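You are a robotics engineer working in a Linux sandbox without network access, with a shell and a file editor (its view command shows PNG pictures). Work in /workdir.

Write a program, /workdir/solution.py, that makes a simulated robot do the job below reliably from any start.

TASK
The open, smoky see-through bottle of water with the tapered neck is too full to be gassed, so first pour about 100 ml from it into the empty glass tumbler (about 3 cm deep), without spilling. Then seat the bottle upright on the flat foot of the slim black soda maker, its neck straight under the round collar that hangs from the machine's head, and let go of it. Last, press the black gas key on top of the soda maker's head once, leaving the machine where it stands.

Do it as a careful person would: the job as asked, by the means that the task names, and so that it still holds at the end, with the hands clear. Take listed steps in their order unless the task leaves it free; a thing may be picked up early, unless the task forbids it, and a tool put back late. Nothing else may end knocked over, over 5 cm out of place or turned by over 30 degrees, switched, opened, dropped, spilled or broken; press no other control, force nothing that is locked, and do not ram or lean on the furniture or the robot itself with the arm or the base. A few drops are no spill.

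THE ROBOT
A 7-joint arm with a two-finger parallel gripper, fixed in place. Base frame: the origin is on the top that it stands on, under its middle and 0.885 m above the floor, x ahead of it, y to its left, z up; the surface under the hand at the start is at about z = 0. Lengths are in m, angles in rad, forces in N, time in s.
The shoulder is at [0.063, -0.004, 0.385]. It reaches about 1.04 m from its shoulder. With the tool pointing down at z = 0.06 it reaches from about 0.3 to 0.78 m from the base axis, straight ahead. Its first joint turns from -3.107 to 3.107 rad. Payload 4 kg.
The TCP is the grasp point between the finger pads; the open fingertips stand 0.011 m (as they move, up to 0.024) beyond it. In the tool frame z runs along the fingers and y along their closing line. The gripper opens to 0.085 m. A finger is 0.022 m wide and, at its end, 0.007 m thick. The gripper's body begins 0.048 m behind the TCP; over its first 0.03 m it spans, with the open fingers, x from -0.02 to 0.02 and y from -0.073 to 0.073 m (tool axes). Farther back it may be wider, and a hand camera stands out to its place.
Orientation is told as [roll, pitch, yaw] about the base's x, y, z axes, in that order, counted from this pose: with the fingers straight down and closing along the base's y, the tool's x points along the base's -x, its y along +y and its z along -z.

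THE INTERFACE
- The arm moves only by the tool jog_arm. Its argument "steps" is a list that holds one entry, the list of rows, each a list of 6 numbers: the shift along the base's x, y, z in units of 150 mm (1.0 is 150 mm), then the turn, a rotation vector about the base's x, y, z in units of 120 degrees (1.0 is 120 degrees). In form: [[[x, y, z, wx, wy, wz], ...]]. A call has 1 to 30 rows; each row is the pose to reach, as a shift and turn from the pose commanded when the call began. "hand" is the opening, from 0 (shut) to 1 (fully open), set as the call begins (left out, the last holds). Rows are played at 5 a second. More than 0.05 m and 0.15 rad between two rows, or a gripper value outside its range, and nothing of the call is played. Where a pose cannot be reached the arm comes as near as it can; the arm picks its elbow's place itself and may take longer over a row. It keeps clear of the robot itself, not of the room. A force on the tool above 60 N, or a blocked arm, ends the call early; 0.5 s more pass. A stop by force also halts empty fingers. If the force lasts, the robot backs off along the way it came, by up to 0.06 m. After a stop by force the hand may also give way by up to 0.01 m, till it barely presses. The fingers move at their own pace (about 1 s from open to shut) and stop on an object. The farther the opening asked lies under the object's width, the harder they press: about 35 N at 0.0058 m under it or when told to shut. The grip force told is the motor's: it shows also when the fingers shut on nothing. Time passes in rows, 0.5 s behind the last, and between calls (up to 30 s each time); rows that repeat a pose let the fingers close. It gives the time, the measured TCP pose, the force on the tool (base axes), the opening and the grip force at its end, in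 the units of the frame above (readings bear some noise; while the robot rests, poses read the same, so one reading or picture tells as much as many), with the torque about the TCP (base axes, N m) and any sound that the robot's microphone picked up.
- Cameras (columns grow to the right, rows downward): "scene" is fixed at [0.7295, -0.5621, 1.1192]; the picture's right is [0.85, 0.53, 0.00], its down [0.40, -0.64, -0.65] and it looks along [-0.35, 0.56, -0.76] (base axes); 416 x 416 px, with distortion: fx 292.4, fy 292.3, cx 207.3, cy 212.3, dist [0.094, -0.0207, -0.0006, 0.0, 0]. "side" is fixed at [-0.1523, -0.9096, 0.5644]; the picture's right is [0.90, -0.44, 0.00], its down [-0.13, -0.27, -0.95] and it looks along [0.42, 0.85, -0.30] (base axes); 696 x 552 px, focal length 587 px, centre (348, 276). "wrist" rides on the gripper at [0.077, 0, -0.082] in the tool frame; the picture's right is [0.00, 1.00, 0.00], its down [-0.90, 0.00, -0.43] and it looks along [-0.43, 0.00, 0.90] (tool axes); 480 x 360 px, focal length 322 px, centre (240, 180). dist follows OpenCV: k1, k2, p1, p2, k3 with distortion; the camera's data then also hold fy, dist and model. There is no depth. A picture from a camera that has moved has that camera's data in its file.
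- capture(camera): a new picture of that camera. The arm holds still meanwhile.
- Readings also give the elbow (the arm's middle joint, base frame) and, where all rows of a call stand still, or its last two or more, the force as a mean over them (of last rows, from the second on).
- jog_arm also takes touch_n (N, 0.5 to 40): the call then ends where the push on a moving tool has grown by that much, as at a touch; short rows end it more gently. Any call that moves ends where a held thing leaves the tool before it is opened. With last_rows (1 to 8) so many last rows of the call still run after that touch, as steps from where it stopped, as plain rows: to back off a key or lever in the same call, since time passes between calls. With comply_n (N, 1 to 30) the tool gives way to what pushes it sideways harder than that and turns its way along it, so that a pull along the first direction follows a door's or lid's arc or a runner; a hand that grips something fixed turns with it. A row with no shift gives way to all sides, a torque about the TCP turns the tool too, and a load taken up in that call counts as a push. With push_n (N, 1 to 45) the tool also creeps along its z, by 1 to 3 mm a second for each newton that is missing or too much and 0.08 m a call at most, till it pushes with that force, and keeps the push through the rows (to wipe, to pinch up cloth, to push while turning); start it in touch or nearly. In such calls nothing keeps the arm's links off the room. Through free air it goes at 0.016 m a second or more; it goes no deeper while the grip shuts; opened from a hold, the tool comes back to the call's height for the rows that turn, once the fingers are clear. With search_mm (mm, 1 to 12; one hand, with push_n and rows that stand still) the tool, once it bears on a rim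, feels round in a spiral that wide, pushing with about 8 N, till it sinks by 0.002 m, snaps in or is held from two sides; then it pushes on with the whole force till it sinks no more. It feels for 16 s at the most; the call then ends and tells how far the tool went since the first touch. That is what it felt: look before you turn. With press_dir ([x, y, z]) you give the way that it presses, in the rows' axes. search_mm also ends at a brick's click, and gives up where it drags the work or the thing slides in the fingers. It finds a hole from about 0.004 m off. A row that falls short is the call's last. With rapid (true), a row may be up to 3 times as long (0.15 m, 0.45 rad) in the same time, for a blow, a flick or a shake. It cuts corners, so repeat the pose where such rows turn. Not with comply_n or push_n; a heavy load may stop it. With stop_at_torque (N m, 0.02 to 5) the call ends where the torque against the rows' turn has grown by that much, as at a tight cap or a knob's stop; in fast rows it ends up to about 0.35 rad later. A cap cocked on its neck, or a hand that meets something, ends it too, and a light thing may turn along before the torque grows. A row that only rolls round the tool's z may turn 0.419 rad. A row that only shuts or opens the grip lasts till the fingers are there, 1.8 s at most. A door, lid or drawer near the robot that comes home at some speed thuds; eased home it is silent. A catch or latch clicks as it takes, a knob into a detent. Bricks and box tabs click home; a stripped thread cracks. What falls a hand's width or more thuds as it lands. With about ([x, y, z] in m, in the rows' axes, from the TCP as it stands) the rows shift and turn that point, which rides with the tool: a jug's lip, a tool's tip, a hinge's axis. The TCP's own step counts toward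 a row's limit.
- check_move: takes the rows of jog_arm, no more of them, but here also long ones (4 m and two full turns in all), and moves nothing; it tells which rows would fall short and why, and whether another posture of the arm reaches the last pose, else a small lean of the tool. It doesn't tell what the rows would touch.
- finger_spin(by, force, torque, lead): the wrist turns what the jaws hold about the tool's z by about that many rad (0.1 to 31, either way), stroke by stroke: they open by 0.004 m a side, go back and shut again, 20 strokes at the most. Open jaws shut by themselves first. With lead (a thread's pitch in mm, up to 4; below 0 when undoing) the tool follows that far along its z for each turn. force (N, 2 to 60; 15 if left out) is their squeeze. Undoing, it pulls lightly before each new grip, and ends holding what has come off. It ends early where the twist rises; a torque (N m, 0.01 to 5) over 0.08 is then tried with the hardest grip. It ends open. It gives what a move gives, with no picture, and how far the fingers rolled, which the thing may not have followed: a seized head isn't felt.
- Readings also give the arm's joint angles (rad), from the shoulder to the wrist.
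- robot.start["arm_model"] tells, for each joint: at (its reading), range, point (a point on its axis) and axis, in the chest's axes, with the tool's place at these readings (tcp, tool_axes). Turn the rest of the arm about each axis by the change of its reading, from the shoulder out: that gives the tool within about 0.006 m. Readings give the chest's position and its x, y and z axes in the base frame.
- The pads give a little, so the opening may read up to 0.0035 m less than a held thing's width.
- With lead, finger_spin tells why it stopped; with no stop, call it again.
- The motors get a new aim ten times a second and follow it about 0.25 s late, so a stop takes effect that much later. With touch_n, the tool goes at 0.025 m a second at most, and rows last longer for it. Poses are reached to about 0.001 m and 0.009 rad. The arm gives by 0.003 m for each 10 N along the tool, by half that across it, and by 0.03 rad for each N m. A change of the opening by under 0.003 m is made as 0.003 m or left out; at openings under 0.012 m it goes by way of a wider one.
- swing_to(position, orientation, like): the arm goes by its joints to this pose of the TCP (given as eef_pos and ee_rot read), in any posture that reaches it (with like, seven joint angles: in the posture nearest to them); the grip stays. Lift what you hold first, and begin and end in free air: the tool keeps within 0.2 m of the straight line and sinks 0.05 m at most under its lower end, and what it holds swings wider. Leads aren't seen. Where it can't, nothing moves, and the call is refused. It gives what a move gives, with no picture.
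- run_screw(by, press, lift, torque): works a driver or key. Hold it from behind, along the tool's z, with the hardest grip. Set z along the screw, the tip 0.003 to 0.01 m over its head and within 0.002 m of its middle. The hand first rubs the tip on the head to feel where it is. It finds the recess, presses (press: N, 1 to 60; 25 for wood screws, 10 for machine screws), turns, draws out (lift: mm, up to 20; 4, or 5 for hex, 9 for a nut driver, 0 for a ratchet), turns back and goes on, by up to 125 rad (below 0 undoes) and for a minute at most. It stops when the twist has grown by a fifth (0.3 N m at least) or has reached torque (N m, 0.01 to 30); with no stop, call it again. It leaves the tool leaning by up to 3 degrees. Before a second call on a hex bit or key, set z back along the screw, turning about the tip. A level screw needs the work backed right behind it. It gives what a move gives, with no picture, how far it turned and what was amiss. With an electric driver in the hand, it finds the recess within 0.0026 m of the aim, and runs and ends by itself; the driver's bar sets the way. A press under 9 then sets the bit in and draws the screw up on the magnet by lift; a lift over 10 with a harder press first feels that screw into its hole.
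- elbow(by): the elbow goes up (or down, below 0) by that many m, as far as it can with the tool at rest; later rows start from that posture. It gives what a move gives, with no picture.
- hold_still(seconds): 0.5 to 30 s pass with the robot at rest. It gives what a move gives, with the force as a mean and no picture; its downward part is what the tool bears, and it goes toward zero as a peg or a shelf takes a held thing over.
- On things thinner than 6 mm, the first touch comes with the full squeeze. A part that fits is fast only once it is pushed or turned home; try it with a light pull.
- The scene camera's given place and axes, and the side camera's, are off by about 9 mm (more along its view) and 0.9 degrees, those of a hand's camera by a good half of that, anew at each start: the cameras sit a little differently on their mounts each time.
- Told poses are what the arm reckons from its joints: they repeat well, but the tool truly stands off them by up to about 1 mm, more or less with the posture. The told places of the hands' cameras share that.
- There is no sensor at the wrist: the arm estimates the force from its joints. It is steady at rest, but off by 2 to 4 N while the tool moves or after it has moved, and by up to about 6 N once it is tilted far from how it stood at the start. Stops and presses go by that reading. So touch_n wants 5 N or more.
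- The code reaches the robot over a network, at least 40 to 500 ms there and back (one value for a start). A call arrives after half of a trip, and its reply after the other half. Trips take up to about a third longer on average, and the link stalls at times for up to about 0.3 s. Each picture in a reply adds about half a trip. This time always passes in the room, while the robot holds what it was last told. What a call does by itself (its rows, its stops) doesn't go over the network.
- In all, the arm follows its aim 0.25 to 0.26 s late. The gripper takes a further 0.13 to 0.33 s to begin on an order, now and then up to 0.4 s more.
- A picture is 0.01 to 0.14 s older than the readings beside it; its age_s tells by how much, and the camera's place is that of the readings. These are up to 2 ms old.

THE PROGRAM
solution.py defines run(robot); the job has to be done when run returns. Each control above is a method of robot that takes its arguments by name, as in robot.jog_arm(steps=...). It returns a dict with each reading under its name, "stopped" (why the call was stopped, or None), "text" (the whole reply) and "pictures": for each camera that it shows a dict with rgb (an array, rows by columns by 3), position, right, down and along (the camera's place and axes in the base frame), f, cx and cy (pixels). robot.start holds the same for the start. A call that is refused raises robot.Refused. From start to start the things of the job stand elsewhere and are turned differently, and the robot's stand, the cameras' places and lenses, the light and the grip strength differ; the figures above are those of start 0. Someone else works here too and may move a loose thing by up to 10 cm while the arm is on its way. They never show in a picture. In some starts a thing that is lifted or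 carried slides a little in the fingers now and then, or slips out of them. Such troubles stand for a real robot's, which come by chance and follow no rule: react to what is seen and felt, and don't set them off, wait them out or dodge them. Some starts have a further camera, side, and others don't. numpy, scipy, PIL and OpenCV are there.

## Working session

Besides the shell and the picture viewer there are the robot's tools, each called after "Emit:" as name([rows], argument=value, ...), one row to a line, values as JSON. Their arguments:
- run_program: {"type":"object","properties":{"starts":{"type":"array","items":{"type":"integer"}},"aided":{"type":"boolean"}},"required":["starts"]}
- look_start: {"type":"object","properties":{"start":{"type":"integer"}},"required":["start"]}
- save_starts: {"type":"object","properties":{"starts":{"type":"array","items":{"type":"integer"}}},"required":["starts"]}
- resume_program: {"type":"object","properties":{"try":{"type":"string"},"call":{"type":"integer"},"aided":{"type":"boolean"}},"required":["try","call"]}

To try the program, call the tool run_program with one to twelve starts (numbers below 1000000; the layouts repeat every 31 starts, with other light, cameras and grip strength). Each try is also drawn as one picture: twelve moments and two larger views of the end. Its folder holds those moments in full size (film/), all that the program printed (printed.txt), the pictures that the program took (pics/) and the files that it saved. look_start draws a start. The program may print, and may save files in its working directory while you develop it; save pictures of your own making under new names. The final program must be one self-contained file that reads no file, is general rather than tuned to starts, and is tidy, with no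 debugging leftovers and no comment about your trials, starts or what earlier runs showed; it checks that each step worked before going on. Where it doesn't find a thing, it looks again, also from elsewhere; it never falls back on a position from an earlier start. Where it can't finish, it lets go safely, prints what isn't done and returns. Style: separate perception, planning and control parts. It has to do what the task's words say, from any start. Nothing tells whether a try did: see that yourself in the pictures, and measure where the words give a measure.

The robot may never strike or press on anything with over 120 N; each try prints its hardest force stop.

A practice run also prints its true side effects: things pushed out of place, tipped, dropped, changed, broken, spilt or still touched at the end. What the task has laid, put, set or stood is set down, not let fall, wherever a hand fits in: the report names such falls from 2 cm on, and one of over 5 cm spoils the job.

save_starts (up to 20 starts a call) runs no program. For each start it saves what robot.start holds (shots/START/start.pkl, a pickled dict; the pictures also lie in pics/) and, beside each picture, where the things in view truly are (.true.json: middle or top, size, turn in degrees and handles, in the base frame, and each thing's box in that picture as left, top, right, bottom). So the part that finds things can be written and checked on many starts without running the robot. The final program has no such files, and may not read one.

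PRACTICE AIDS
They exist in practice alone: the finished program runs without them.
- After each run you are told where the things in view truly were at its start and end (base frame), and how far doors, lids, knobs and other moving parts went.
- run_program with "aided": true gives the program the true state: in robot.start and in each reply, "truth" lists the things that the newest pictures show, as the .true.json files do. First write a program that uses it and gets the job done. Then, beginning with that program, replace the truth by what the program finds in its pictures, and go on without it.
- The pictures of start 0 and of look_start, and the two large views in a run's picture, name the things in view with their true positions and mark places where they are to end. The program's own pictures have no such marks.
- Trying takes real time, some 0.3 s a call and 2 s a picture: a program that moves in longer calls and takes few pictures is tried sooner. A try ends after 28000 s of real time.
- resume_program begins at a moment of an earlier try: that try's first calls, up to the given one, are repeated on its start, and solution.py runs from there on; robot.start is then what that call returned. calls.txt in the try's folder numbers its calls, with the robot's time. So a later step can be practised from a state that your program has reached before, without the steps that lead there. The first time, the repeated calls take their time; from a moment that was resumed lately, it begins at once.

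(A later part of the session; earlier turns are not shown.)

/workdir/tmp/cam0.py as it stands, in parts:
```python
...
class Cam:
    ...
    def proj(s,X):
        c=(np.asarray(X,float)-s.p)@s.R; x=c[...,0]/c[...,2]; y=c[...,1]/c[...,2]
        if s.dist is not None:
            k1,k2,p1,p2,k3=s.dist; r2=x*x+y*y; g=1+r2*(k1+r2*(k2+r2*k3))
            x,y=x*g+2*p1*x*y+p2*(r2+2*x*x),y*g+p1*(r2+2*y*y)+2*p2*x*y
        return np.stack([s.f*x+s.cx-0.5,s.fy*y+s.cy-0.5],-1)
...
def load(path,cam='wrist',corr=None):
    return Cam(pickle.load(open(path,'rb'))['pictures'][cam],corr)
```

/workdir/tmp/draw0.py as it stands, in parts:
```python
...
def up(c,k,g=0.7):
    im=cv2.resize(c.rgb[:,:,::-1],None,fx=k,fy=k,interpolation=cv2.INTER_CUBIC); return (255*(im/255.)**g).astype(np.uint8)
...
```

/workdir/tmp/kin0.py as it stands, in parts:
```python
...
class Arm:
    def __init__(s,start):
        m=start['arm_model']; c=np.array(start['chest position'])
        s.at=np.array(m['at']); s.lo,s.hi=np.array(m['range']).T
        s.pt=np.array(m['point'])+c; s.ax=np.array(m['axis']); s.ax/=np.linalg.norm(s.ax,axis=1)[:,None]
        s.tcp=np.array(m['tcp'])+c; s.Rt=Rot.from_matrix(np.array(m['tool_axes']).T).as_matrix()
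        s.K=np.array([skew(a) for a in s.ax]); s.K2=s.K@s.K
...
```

View /workdir/tmp/v.png

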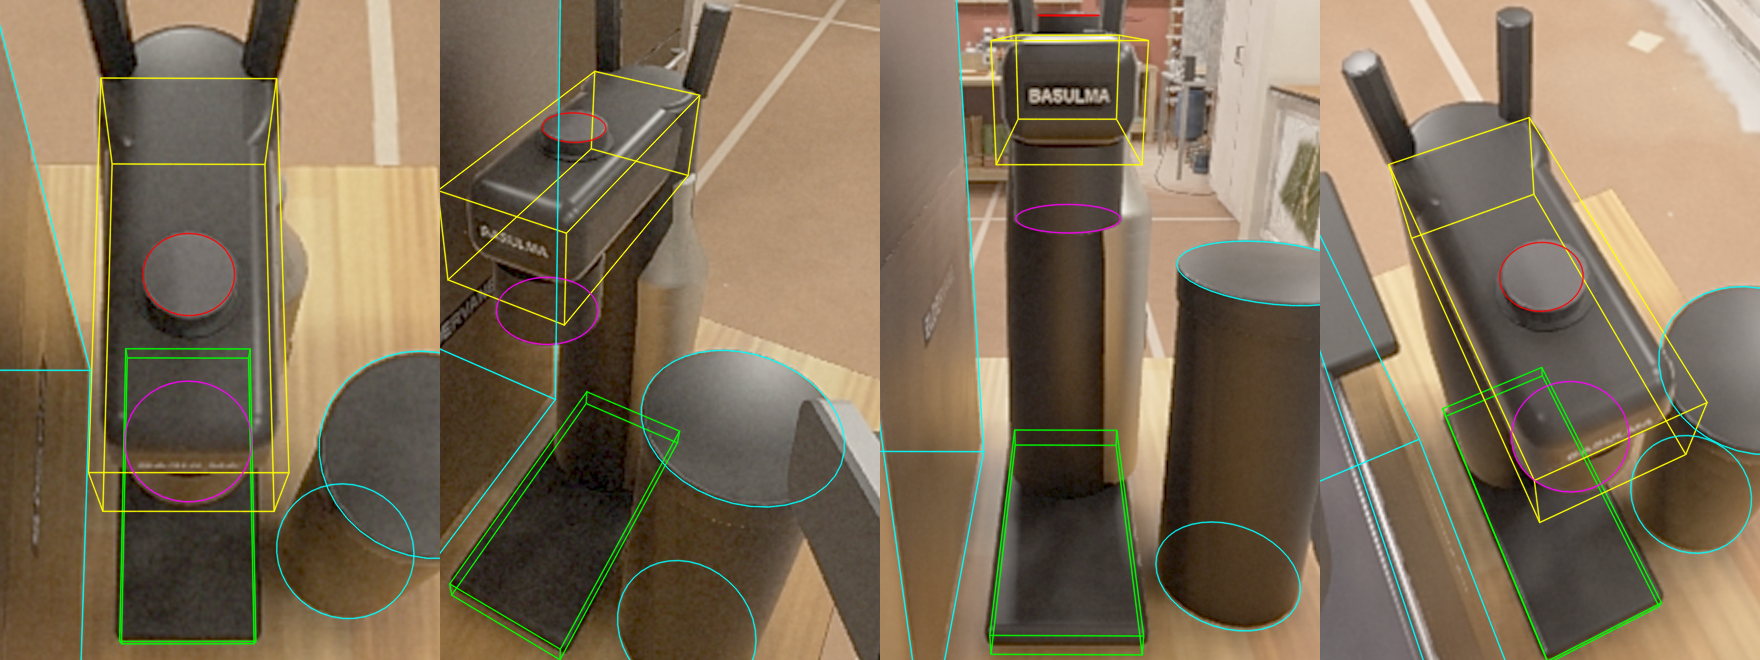

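```bash
cd /workdir && cat > src/a_head.py <<'E'
"""Pour about 100 ml from the soda bottle into the tumbler, seat the bottle in
the soda maker and press its gas key.

Parts: shapes (sizes of the things), perception (pictures to places and water
level), planning (places to collision-free motions) and control (the job).
Lengths are in m, angles in rad, volumes in ml.
"""
import itertools
import warnings
from dataclasses import dataclass, field, replace

import cv2
import numpy as np
from scipy import ndimage
from scipy.optimize import brentq, least_squares
from scipy.spatial.transform import Rotation

rad = np.radians
UP = np.array([0.0, 0.0, 1.0])
TOOL_DOWN = np.diag([-1.0, 1.0, -1.0])


class Trouble(Exception):
    """A step did not work out."""


def unit(v):
    return v / np.maximum(np.linalg.norm(v, axis=-1, keepdims=True), 1e-12)


def wrap(angle):
    return (angle + np.pi) % (2 * np.pi) - np.pi


def turn(rotvec):
    return Rotation.from_rotvec(rotvec).as_matrix()


def rotvec_of(matrix):
    return Rotation.from_matrix(matrix).as_rotvec()


def heading(azimuth):
    """Level unit vectors."""
    return np.stack([np.cos(azimuth), np.sin(azimuth), np.zeros_like(azimuth, float)], -1)


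def on_table(xy, z=0.0):
    return np.array([xy[0], xy[1], z])


def placed(points, pose):
    """Points of a thing's own frame in the base frame; pose is (x, y, yaw)."""
    return np.asarray(points, float) @ turn(pose[2] * UP).T + on_table(pose)


def tool_axes(azimuth, pitch, roll=0.0):
    """Tool axes with the fingers toward azimuth, pitched down, the camera on top at roll 0."""
    azimuth, pitch, roll = np.broadcast_arrays(azimuth, pitch, roll)
    ahead, c, s = heading(azimuth), np.cos(pitch)[..., None], np.sin(pitch)[..., None]
    z, top = c * ahead - s * UP, s * ahead + c * UP
    x = np.cos(roll)[..., None] * top + np.sin(roll)[..., None] * np.cross(z, top)
    return np.stack([x, np.cross(z, x), z], -1)


E
cat > src/b_shapes.py <<'E'
# ---------------------------------------------------------------------------
# Shapes
# ---------------------------------------------------------------------------

BOTTLE_HEIGHT = 0.222
BOTTLE_PROFILE = np.array([(0.0, 0.0375), (0.14, 0.0375), (0.195, 0.015), (BOTTLE_HEIGHT, 0.015)])
TUMBLER_RADIUS, TUMBLER_HEIGHT = 0.04, 0.092
CANISTER_RADIUS, CANISTER_HEIGHT = 0.05, 0.22

# The soda maker's frame: origin on the table under the collar, x into the machine.
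FOOT_TOP, COLLAR_BOTTOM = 0.016, 0.248
KEY_TOP = np.array([0.025, 0.0, 0.345])


def bottle_radius(z):
    return np.interp(z, *BOTTLE_PROFILE.T)


def block(x, y, z, pose=(0.0, 0.0, 0.0)):
    """A box by its spans in a thing's frame, as (x, y, yaw, half x, half y, rounding, bottom, top)."""
    middle = placed([np.mean(x), np.mean(y), 0.0], pose)
    return (*middle[:2], pose[2], np.ptp(x) / 2, np.ptp(y) / 2, 0.0, *z)


def post(xy, radius, z):
    """An upright cylinder, in the same form as a block."""
    return (xy[0], xy[1], 0.0, 0.0, 0.0, radius, *z)


def soda_maker_solids(pose):
    return [block((-0.06, 0.15), (-0.048, 0.048), (0.0, FOOT_TOP), pose),
            block((0.055, 0.15), (-0.058, 0.05), (0.0, 0.335), pose),
            block((0.095, 0.135), (-0.04, 0.04), (0.335, 0.38), pose),
            block((-0.03, 0.1), (-0.03, 0.03), (0.29, 0.335), pose),
            post(pose, 0.028, (COLLAR_BOTTOM, 0.29))]


def appliance_solids(pose):
    """The ice maker with its lid's tab, the coffee machine and the socket block.

    They make up one drinks station, whose frame is that of the soda maker's bay.
    """
    return [block((-0.12, 0.14), (0.072, 0.472), (0.0, 0.42), pose),
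            block((-0.025, 0.045), (0.05, 0.072), (0.4, 0.415), pose),
            block((-0.355, -0.09), (0.47, 0.665), (0.0, 0.36), pose),
            block((-0.388, -0.336), (0.22, 0.425), (0.0, 0.122), pose),
            block((-0.336, -0.1), (0.34, 0.47), (0.0, 0.11), pose)]


def bottle_solids(xy):
    return [post(xy, bottle_radius(z), (0.0, top))
            for z, top in ((0.0, 0.155), (0.155, 0.175), (0.175, 0.195), (0.195, BOTTLE_HEIGHT))]


STAND_SOLIDS = [block((-0.087, 0.132), (-0.128, 0.222), (0.0, 0.1)),
                post((-0.048, 0.17), 0.032, (0.0, 0.7)),
                block((-0.17, 0.03), (0.105, 0.235), (0.68, 0.88))]
BASE_COLUMN = post((0.06, 0.0), 0.062, (0.0, 0.44))

# Balls that cover the arm, as (share of the link's length, radius).
UPPER_ARM = [(0.3, 0.06), (0.45, 0.05), (0.6, 0.055), (0.75, 0.065), (0.88, 0.072), (1.0, 0.075)]
FOREARM = [(0.18, 0.068), (0.36, 0.056), (0.54, 0.048), (0.7, 0.052), (0.85, 0.058), (1.0, 0.06)]
FULL_OPENING = 0.085
CAMERA_PLACE, CAMERA_DIP = np.array([0.077, 0.0, -0.082]), rad(25.5)


def hand_balls(opening):
    """Balls (x, y, z, radius) in the tool frame that cover the hand at this opening."""
    inward = (FULL_OPENING - opening) / 2
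    forward = np.sqrt(0.0666 ** 2 - (0.055 - inward) ** 2) - 0.0375
    balls = [(0, 0, -0.26, 0.052), (0, 0, -0.22, 0.044), (0, 0, -0.185, 0.042), (0, 0, -0.15, 0.042),
             (0, 0, -0.115, 0.04), (0, 0.018, -0.07, 0.024), (0, -0.018, -0.07, 0.024),
             (0.055, 0.03, -0.155, 0.026), (0.055, -0.03, -0.155, 0.026),
             (0.052, 0, -0.115, 0.014), (0.082, 0, -0.094, 0.022),
             (-0.047, 0, -0.12, 0.022), (-0.047, 0, -0.097, 0.022)]
    for side in (-1, 1):
        balls += [(0, side * 0.058, -0.082, 0.017), (0, side * (0.062 - inward / 2), -0.06, 0.016)]
        for x in (-0.007, 0.007):
            balls += [(x, side * (0.066 - inward), -0.039 + forward, 0.01),
                      (x * 0.7, side * (0.048 - inward), -0.018 + forward, 0.008),
                      (x * 0.7, side * (0.046 - inward), 0.004 + forward, 0.008)]
    return np.array(balls, float)


E
cat > src/d_plan.py <<'E'
# ---------------------------------------------------------------------------
# Planning
# ---------------------------------------------------------------------------

class Arm:
    """Kinematics, for many postures at once."""

    def __init__(self, start):
        model, chest = start["arm_model"], np.array(start["chest position"])
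        self.at = np.array(model["at"])
        self.low, self.high = np.array(model["range"]).T
        self.points = np.array(model["point"]) + chest
        self.axes = unit(np.array(model["axis"]))
        self.tcp = np.array(model["tcp"]) + chest
        self.tool = turn(rotvec_of(np.array(model["tool_axes"]).T))
        self.cross = np.cross(np.eye(3), self.axes[:, None])

    def forward(self, q):
        """The TCP, the tool's axes, and a point and the direction of each joint's axis."""
        change = np.atleast_2d(q) - self.at
        count = len(change)
        rot, shift = np.tile(np.eye(3), (count, 1, 1)), np.zeros((count, 3))
        points, axes = np.empty((count, 7, 3)), np.empty((count, 7, 3))
        for i, cross in enumerate(self.cross):
            points[:, i], axes[:, i] = rot @ self.points[i] + shift, rot @ self.axes[i]
            angle = change[:, i, None, None]
            rot = rot @ (np.eye(3) + np.sin(angle) * cross + (1 - np.cos(angle)) * (cross @ cross))
            shift = points[:, i] - rot @ self.points[i]
        return rot @ self.tcp + shift, rot @ self.tool, points, axes

    def follow(self, q, position, axes, rounds=3):
        """Reaches poses by the least joint motion, as the robot's own jog does."""
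        q = np.atleast_2d(q)
        for _ in range(rounds):
            tcp, tool, points, joints = self.forward(q)
            jacobian = np.concatenate([np.cross(joints, tcp[:, None] - points), joints], 2)
            error = np.concatenate([position - tcp, rotvec_of(axes @ tool.transpose(0, 2, 1))], 1)
            gram = jacobian.transpose(0, 2, 1) @ jacobian + 1e-4 * np.eye(6)
            step = (jacobian @ np.linalg.solve(gram, error[..., None]))[..., 0]
            q = q + step * np.minimum(1.0, 0.5 / (np.abs(step).max(1, keepdims=True) + 1e-9))
        return q, np.linalg.norm(error, axis=1) < 2e-3

    def solve(self, position, axes, rng, tries):
        """Postures for each of the poses, and the number of the pose that each one reaches."""
        which = np.repeat(np.arange(len(position)), tries)
        wrist = position[which] - 0.31 * axes[which, :, 2]
        seeds = rng.normal([0, 0.7, 0, 1.7, 0, 0, 0], [0, 0.4, 0.9, 0.3, 1.0, 0.9, 1.0], (len(which), 7))
        seeds[:, 0] = np.arctan2(wrist[:, 1], wrist[:, 0] - self.points[0, 0]) + 0.7 * seeds[:, 2]
        q, reached = self.follow(seeds, position[which], axes[which], rounds=18)
        q = wrap(q)
        good = reached & (self.room(q) > 0.12)
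        return q[good], which[good]

    def room(self, q):
        """How far the joints are from their ends; the straight elbow counts as one."""
        ends = np.minimum(q - self.low, self.high - q)
        return np.minimum(ends.min(-1), q[..., 3] - 0.25)


def distance_to(solids, points):
    """Signed distance from each point to the nearest of the solids."""
    x, y, z = (points[..., i].astype(np.float32) for i in range(3))
    nearest = np.full(x.shape, 9.0, np.float32)
    for cx, cy, yaw, half_x, half_y, rounding, bottom, top in np.array(solids, np.float32).reshape(-1, 8):
        dx, dy = x - cx, y - cy
        a = np.abs(dx * np.cos(yaw) + dy * np.sin(yaw)) - half_x
        b = np.abs(dy * np.cos(yaw) - dx * np.sin(yaw)) - half_y
        level = np.hypot(np.maximum(a, 0), np.maximum(b, 0)) + np.minimum(np.maximum(a, b), 0) - rounding
        height = np.maximum(bottom - z, z - top)
        outside = np.hypot(np.maximum(level, 0), np.maximum(height, 0))
        nearest = np.minimum(nearest, outside + np.minimum(np.maximum(level, height), 0))
    return nearest


@dataclass
class Space:
    """What a motion has to keep clear of.

    `near` solids are those that the hand and its load are meant to come close to:
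    they count in full for the arm only.
    """
    arm: Arm
    solids: list
    opening: float = FULL_OPENING
    load: np.ndarray = field(default_factory=lambda: np.zeros((0, 4)))
    near: list = field(default_factory=list)

    def hand_clearance(self, tcp, tool, shoulder_to_elbow=None):
        hand = hand_balls(self.opening)
        balls = np.vstack([hand, self.load])
        centres = tcp[:, None] + balls[:, :3] @ tool.transpose(0, 2, 1)
        gap = distance_to(self.solids + STAND_SOLIDS + [BASE_COLUMN], centres)
        gap[:, :len(hand)] = np.minimum(gap[:, :len(hand)], centres[:, :len(hand), 2])
        if shoulder_to_elbow is not None:
            a, b = shoulder_to_elbow[:, :1], shoulder_to_elbow[:, 1:]
            share = np.clip(((centres - a) * (b - a)).sum(2) / ((b - a) ** 2).sum(2), 0, 1)
            gap = np.minimum(gap, np.linalg.norm(centres - a - share[..., None] * (b - a), axis=2) - 0.062)
        return (gap - balls[:, 3]).min(1)

    def clearance(self, q):
        """The least gap of each posture; the arm's own gaps count 0.015 m less than the hand's."""
        tcp, tool, points, _ = self.arm.forward(q)
        gaps = [self.hand_clearance(tcp, tool, points[:, [1, 3]])]
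        for a, b, balls, own in ((1, 3, UPPER_ARM, []), (3, 5, FOREARM, [BASE_COLUMN])):
            share, radius = np.array(balls).T
            centres = points[:, a, None] + share[:, None] * (points[:, b] - points[:, a])[:, None]
            gap = distance_to(self.solids + self.near + STAND_SOLIDS + own, centres)
            gaps.append((np.minimum(gap, centres[..., 2]) - radius).min(1) - 0.015)
        return np.min(gaps, 0)


def joint_line(a, b, step=0.04):
    return np.linspace(a, b, int(np.abs(b - a).max() / step) + 2)


def joint_route(space, start, goal, rng, margin=0.035):
    """Postures that lead from start to goal by straight, free joint motions, or None."""
    at_start, at_goal = space.clearance(np.array([start, goal]))

    def free(a, b):
        line = joint_line(a, b)
        wanted = np.minimum(margin, np.minimum(at_start - 0.004 + 0.04 * np.abs(line - start).max(1),
                                               at_goal - 0.004 + 0.04 * np.abs(line - goal).max(1)))
        return bool((space.clearance(line) > wanted).all())

    def grow(tree, toward, reach):
        nearest = int(np.argmin([np.linalg.norm(node - toward) for node, _ in tree]))
        way = toward - tree[nearest][0]
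        node = tree[nearest][0] + way * min(1.0, reach / (np.linalg.norm(way) + 1e-9))
        if not free(tree[nearest][0], node):
            return None
        tree.append((node, nearest))
        return node

    def branch(tree):
        nodes, index = [], len(tree) - 1
        while index is not None:
            nodes.append(tree[index][0])
            index = tree[index][1]
        return nodes

    if free(start, goal):
        return [start, goal]
    trees = [[(start, None)], [(goal, None)]]
    for round_ in range(1500):
        one, other = trees[round_ % 2], trees[1 - round_ % 2]
        sample = start + rng.random() * (goal - start) + rng.normal(0, 0.4 + round_ / 700, 7)
        node = grow(one, np.clip(sample, space.arm.low + 0.15, space.arm.high - 0.15), 0.7)
        if node is not None and grow(other, node, np.inf) is not None:
            break
    else:
        return None
    route = branch(trees[0])[::-1] + branch(trees[1])[1:]
    for _ in range(40):
        dense = np.vstack([joint_line(a, b, 0.2)[:-1] for a, b in zip(route, route[1:])] + [goal])
        corners = [k for k, q in enumerate(dense) if any(np.array_equal(q, node) for node in route)]
        i, j = np.sort(rng.choice(len(dense), 2, replace=False))
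        if any(i < k < j for k in corners) and free(dense[i], dense[j]):
            route = [dense[k] for k in sorted({i, j, *corners}) if not i < k < j]
    return route


def swing_stops(arm, route):
    """Cuts a route into swings so short that the robot takes each one straight."""
    def pieces(a, b):
        tcp = arm.forward(np.linspace(a, b, 9))[0]
        bow = np.linalg.norm(tcp - np.linspace(tcp[0], tcp[-1], 9), axis=1).max()
        sag = min(tcp[0, 2], tcp[-1, 2]) - tcp[:, 2].min()
        if bow < 0.08 and sag < 0.02 and np.abs(b - a).max() < 1.6:
            return [b]
        return pieces(a, (a + b) / 2) + pieces((a + b) / 2, b)
    return [stop for a, b in zip(route, route[1:]) for stop in pieces(a, b)]


def camera_poses(target, azimuths, dips, distances):
    """Tool poses from which the hand's camera looks at the target."""
    azimuth, dip, distance = np.array(list(itertools.product(azimuths, dips, distances))).T
    axes = tool_axes(azimuth, dip - CAMERA_DIP)
    return target - distance[:, None] * tool_axes(azimuth, dip)[..., 2] - axes @ CAMERA_PLACE, axes


def route_to_any(space, start, position, axes, rng, cost=0.0, margin=0.03):
    """A route to the handiest of these tool poses, and that pose's number."""
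    q, which = space.arm.solve(position, axes, rng, max(6, 200 // len(position)))
    near, reached = space.arm.follow(np.tile(start, (len(position), 1)), position, axes, rounds=25)
    reached &= space.arm.room(near) > 0.12
    q, which = np.vstack([q, near[reached]]), np.r_[which, np.flatnonzero(reached)]
    if len(q):
        gap = space.clearance(q)
        price = (np.broadcast_to(cost, len(position))[which] + 0.15 * np.linalg.norm(q - start, axis=1)
                 + 0.1 * np.abs(q[:, [2, 4, 6]]).sum(1) - 10 * np.minimum(gap, 0.07)
                 - 2 * np.minimum(space.arm.room(q), 0.35))
        for k in [k for k in np.argsort(price) if gap[k] > margin][:3]:
            route = joint_route(space, start, q[k], rng)
            if route is not None:
                return route, which[k]
    raise Trouble("no free way to that pose")


E
cat > tmp/d4.py <<'E'
import sys; sys.path.insert(0,'tmp')
from draw0 import *
exec(open('src/a_head.py').read()+open('src/b_shapes.py').read()+open('src/d_plan.py').read())
arm=Arm(pickle.load(open('shots/0/start.pkl','rb')))
ims=[]
for n in ('g0','g1'):
    r=pickle.load(open(f'runs/003_start0/{n}_side.pkl','rb')); c=Cam(r['pictures']['side']); k=1.6; im=up(c,k,0.6)
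    tcp,tool,P,_=arm.forward(np.array(r['joint angles']))
    B=hand_balls(0.085); X=tcp[0]+B[:,:3]@tool[0].T; R=list(B[:,3]); X=list(X)
    for a,b,balls in ((1,3,UPPER_ARM),(3,5,FOREARM)):
        for s,rr in balls: X.append(P[0,a]+s*(P[0,b]-P[0,a])); R.append(rr)
    for x,rr in zip(X,R):
        uv=(c.proj(x)+0.5)*k; cv2.circle(im,tuple(int(v) for v in uv),int(k*c.f*rr/((x-c.p)@c.R[:,2])),(0,255,0),1,cv2.LINE_AA)
    ims.append(im[:560,180:])
cv2.imwrite('tmp/v.png',np.hstack(ims))
E
python3 tmp/d4.py
```

```text
Traceback (most recent call last):
  File "/workdir/tmp/d4.py", line 8, in <module>
    tcp,tool,P,_=arm.forward(np.array(r['joint angles']))
                                      ~^^^^^^^^^^^^^^^^
KeyError: 'joint angles'
```

View /workdir/tmp/v.png

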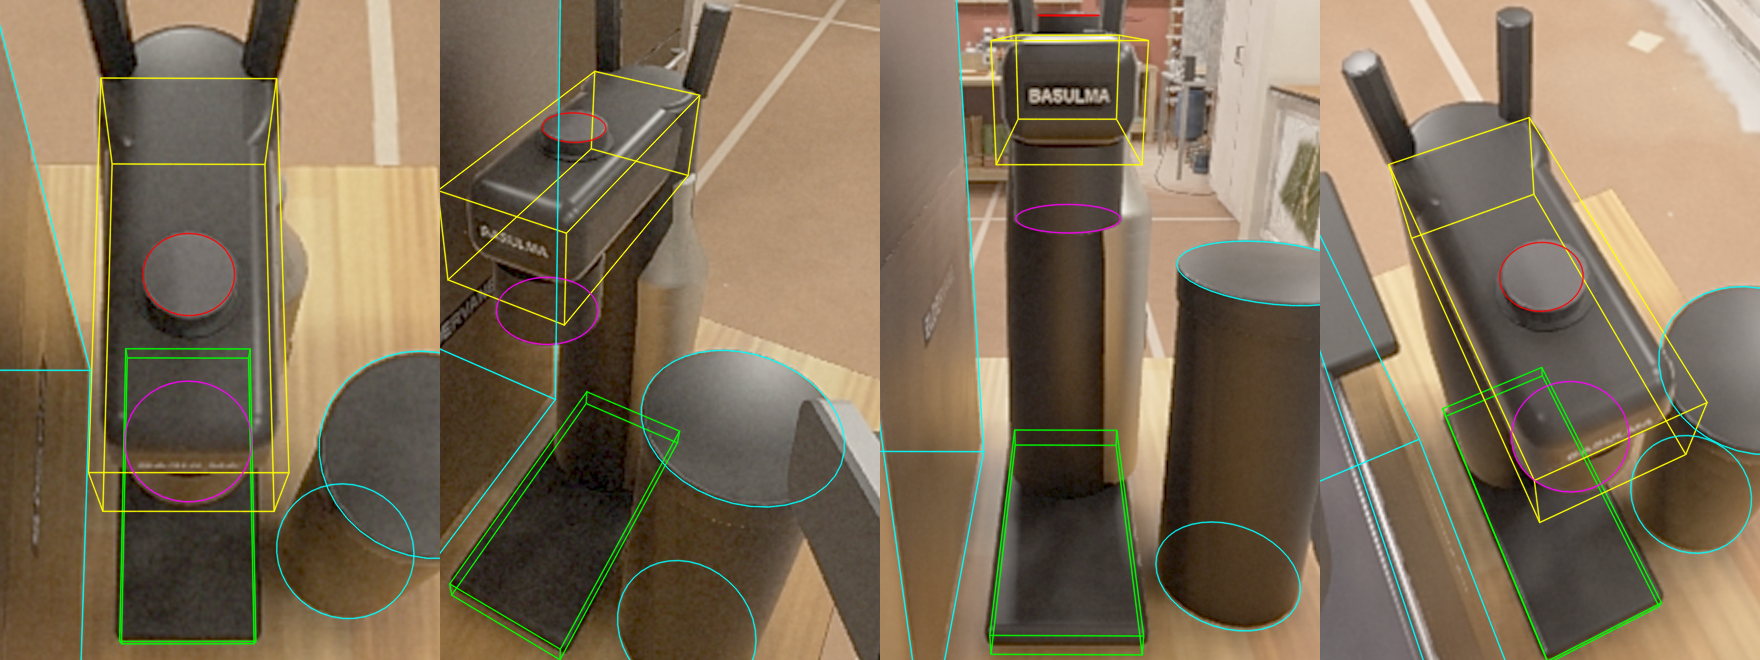

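```bash
cd /workdir && sed -i "s/np.array(r\['joint angles'\])/np.array({'g0':[-1.325,0.731,0.318,1.977,-2.073,1.543,2.642],'g1':[-1.489,0.714,0.079,1.972,-2.021,1.408,1.14]}[n])/" tmp/d4.py && python3 tmp/d4.py && python3 -c "
import pickle; r=pickle.load(open('runs/003_start0/g0_side.pkl','rb')); print(list(r), r['text'])"
```

```text
['stopped', 'text', 'taken', 'truth', 'pictures'] taken
```

View /workdir/tmp/v.png

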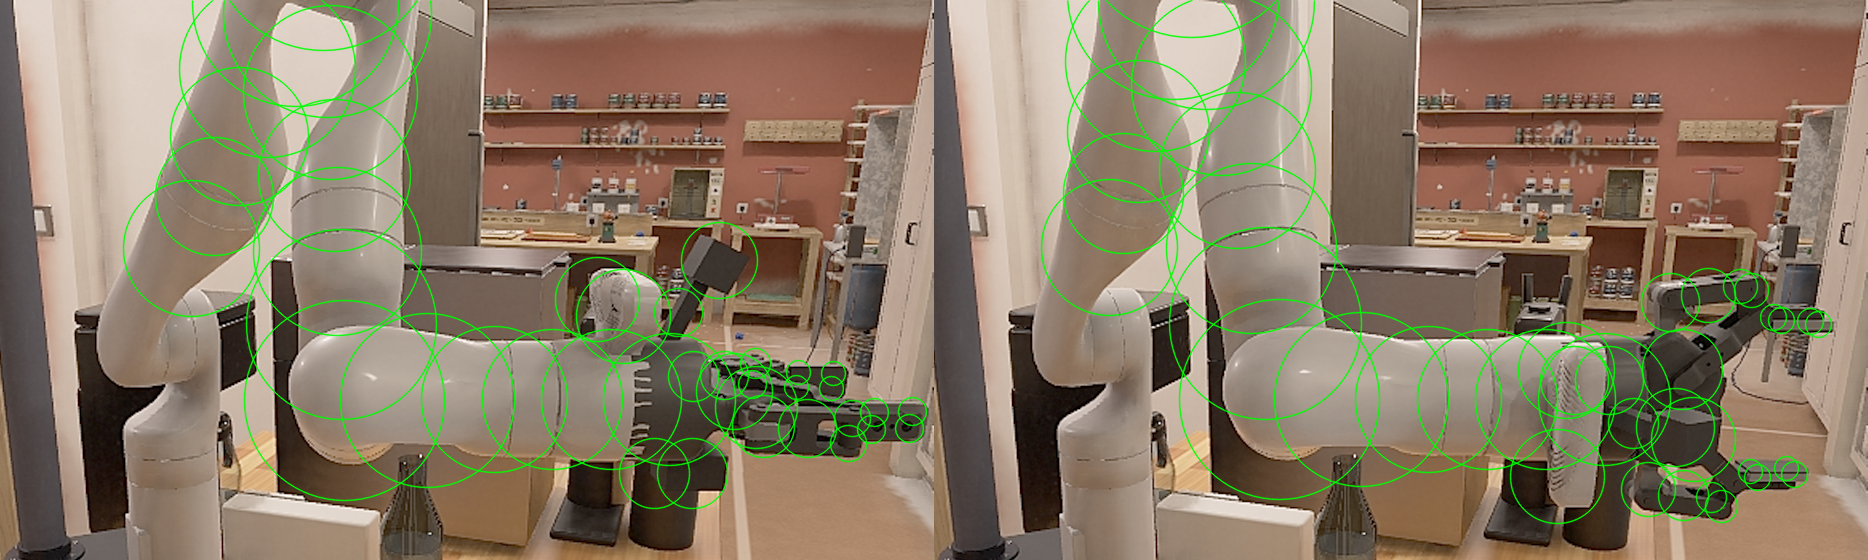

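```bash
cd /workdir && python3 - <<'E'
import re
s=open('src/b_shapes.py').read()
s=s.replace("BASE_COLUMN = post((0.06, 0.0), 0.062, (0.0, 0.44))","BASE_COLUMN = [post((0.06, 0.0), 0.05, (0.0, 0.31)), post((0.06, 0.0), 0.08, (0.31, 0.44))]\nUNSEEN_SOLIDS = [block((0.2, 2.0), (-2.0, 2.0), (0.0, 0.43), (0.06, 0.0, k * np.pi / 2)) for k in range(4)]")
open('src/b_shapes.py','w').write(s)
s=open('src/d_plan.py').read()
s=s.replace("[BASE_COLUMN]","BASE_COLUMN")
open('src/d_plan.py','w').write(s)
E
cat > src/e_motion.py <<'E'
# ---------------------------------------------------------------------------
# Control: single motions
# ---------------------------------------------------------------------------

class Driver:
    """Sends motions to the robot and keeps its newest readings."""

    def __init__(self, robot):
        self.robot, self.arm, self.reading = robot, Arm(robot.start), robot.start

    @property
    def q(self):
        return np.array(self.reading["joint angles"])

    @property
    def tcp(self):
        return np.array(self.reading["eef_pos"])

    @property
    def axes(self):
        return Rotation.from_euler("xyz", self.reading["ee_rot"]).as_matrix() @ TOOL_DOWN

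    @property
    def opening(self):
        return self.reading["opening"]

    @property
    def force(self):
        return np.array(self.reading.get("mean force", self.reading["contact_force"]))

    def _call(self, control, **arguments):
        try:
            self.reading = control(**arguments)
        except self.robot.Refused as refusal:
            raise Trouble(f"the robot refused a motion ({refusal})") from None
        return self.reading["stopped"]

    def swing(self, route):
        for q in swing_stops(self.arm, route):
            tcp, tool = (part[0] for part in self.arm.forward(q)[:2])
            with warnings.catch_warnings():
                warnings.simplefilter("ignore")
                angles = Rotation.from_matrix(tool @ TOOL_DOWN).as_euler("xyz")
            stop = self._call(self.robot.swing_to, position=tcp.tolist(), orientation=angles.tolist(),
                              like=q.tolist())
            if stop:
                raise Trouble(f"a swing was stopped ({stop})")

    def play(self, position, axes, **options):
        """Plays poses as rows. Returns why the robot stopped early, or None."""
        for first in range(0, len(position), 30):
            shifts = (position[first:first + 30] - self.tcp) / 0.15
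            turns = rotvec_of(axes[first:first + 30] @ self.axes.T) / rad(120)
            stop = self._call(self.robot.jog_arm, steps=[np.hstack([shifts, turns]).tolist()], **options)
            if stop:
                return stop
        return None

    def line(self, position, axes=None, speed=0.1, **options):
        """A straight move. Returns why the robot stopped early, or None."""
        axes = self.axes if axes is None else axes
        way, spin = position - self.tcp, rotvec_of(axes @ self.axes.T)
        rows = int(max(np.linalg.norm(way) / (0.2 * speed), np.linalg.norm(spin) / 0.1)) + 1
        share = np.arange(1, rows + 1)[:, None] / rows
        return self.play(self.tcp + share * way, turn(share * spin) @ self.axes, **options)

    def set_opening(self, width):
        self._call(self.robot.jog_arm, steps=[[[0.0] * 6]], hand=float(np.clip(width / FULL_OPENING, 0, 1)))

    def wait(self, seconds):
        self._call(self.robot.hold_still, seconds=seconds)

    def picture(self, camera="wrist"):
        return self.robot.capture(camera=camera)["pictures"][camera]


E
cat > tmp/collect.py <<'E'
import pickle,time
def survey_poses(azimuth, pitch, roll):
    reach=0.40 if pitch>45 else 0.5
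    r=np.array([reach,reach+0.05,reach+0.1])
    return np.array([0.06,0,0.56])+r[:,None]*heading(rad(azimuth)), np.tile(tool_axes(rad(azimuth),rad(pitch),rad(roll)),(3,1,1)), 3*(r-reach)
def run(robot):
    np.set_printoptions(precision=3,suppress=True,linewidth=200)
    d=Driver(robot); rng=np.random.default_rng(0); log=[]
    T={t['name']:t for t in robot.start['truth']}
    def go(space,pos,axes,tag,cost=0.):
        t=time.process_time()
        try:
            route,k=route_to_any(space,d.q,pos,axes,rng,cost); t=time.process_time()-t
            d.swing(route)
        except Trouble as e:
            print(tag,'TROUBLE',e); return
        print(tag,k,len(route),'cpu %.1f'%t,'q',d.q,'dev %.2f'%np.abs(d.q-route[-1]).max(),'clock',d.reading['clock'])
        log.append((tag,d.picture(),d.tcp,d.axes))
    sp=Space(d.arm,UNSEEN_SOLIDS)
    for a,p,r in [(75,55,0),(55,30,0),(40,55,25),(15,30,0),(5,55,-25),(-40,55,0)]:
        pos,axes,c=survey_poses(a,p,r); go(sp,pos,axes,'survey',c)
    st=T['soda maker stand']; pose=np.array([*st['top'][:2],rad(st['yaw']+90)]); bo=T['soda bottle']['centre']; tu=T['tumbler']['centre']
    sp=Space(d.arm,soda_maker_solids(pose)+appliance_solids(pose)+bottle_solids(bo)+[post(tu,0.04,(0,0.092)),post(placed([0.005,-0.11,0],pose),0.05,(0,0.22))])
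    allaz=rad(np.arange(-180,180,15.))
    go(sp,*camera_poses(on_table(tu,0.07),allaz,rad([60,70]),[0.27,0.33]),'tumbler')
    go(sp,*camera_poses(on_table(tu,0.05),allaz,rad([35,40]),[0.22,0.27]),'tumbler_low')
    go(sp,*camera_poses(on_table(bo,0.11),allaz,rad([45,50]),[0.27,0.32]),'bottle')
    go(sp,*camera_poses(on_table(bo,0.11),allaz,rad([25,30]),[0.25,0.3]),'bottle_low')
    go(sp,*camera_poses(on_table(pose,0.14),pose[2]+rad([0,5,10,15]),rad([40,45,50]),[0.36,0.42]),'maker')
    go(sp,*camera_poses(on_table(pose,0.17),pose[2]+rad([0,5,10,15]),rad([62,70]),[0.4,0.45]),'maker_top')
    pickle.dump((robot.start,T,log),open('data.pkl','wb'))
E
cat src/a_head.py src/b_shapes.py src/d_plan.py src/e_motion.py tmp/collect.py > solution.py
```

```text
(no output)
```

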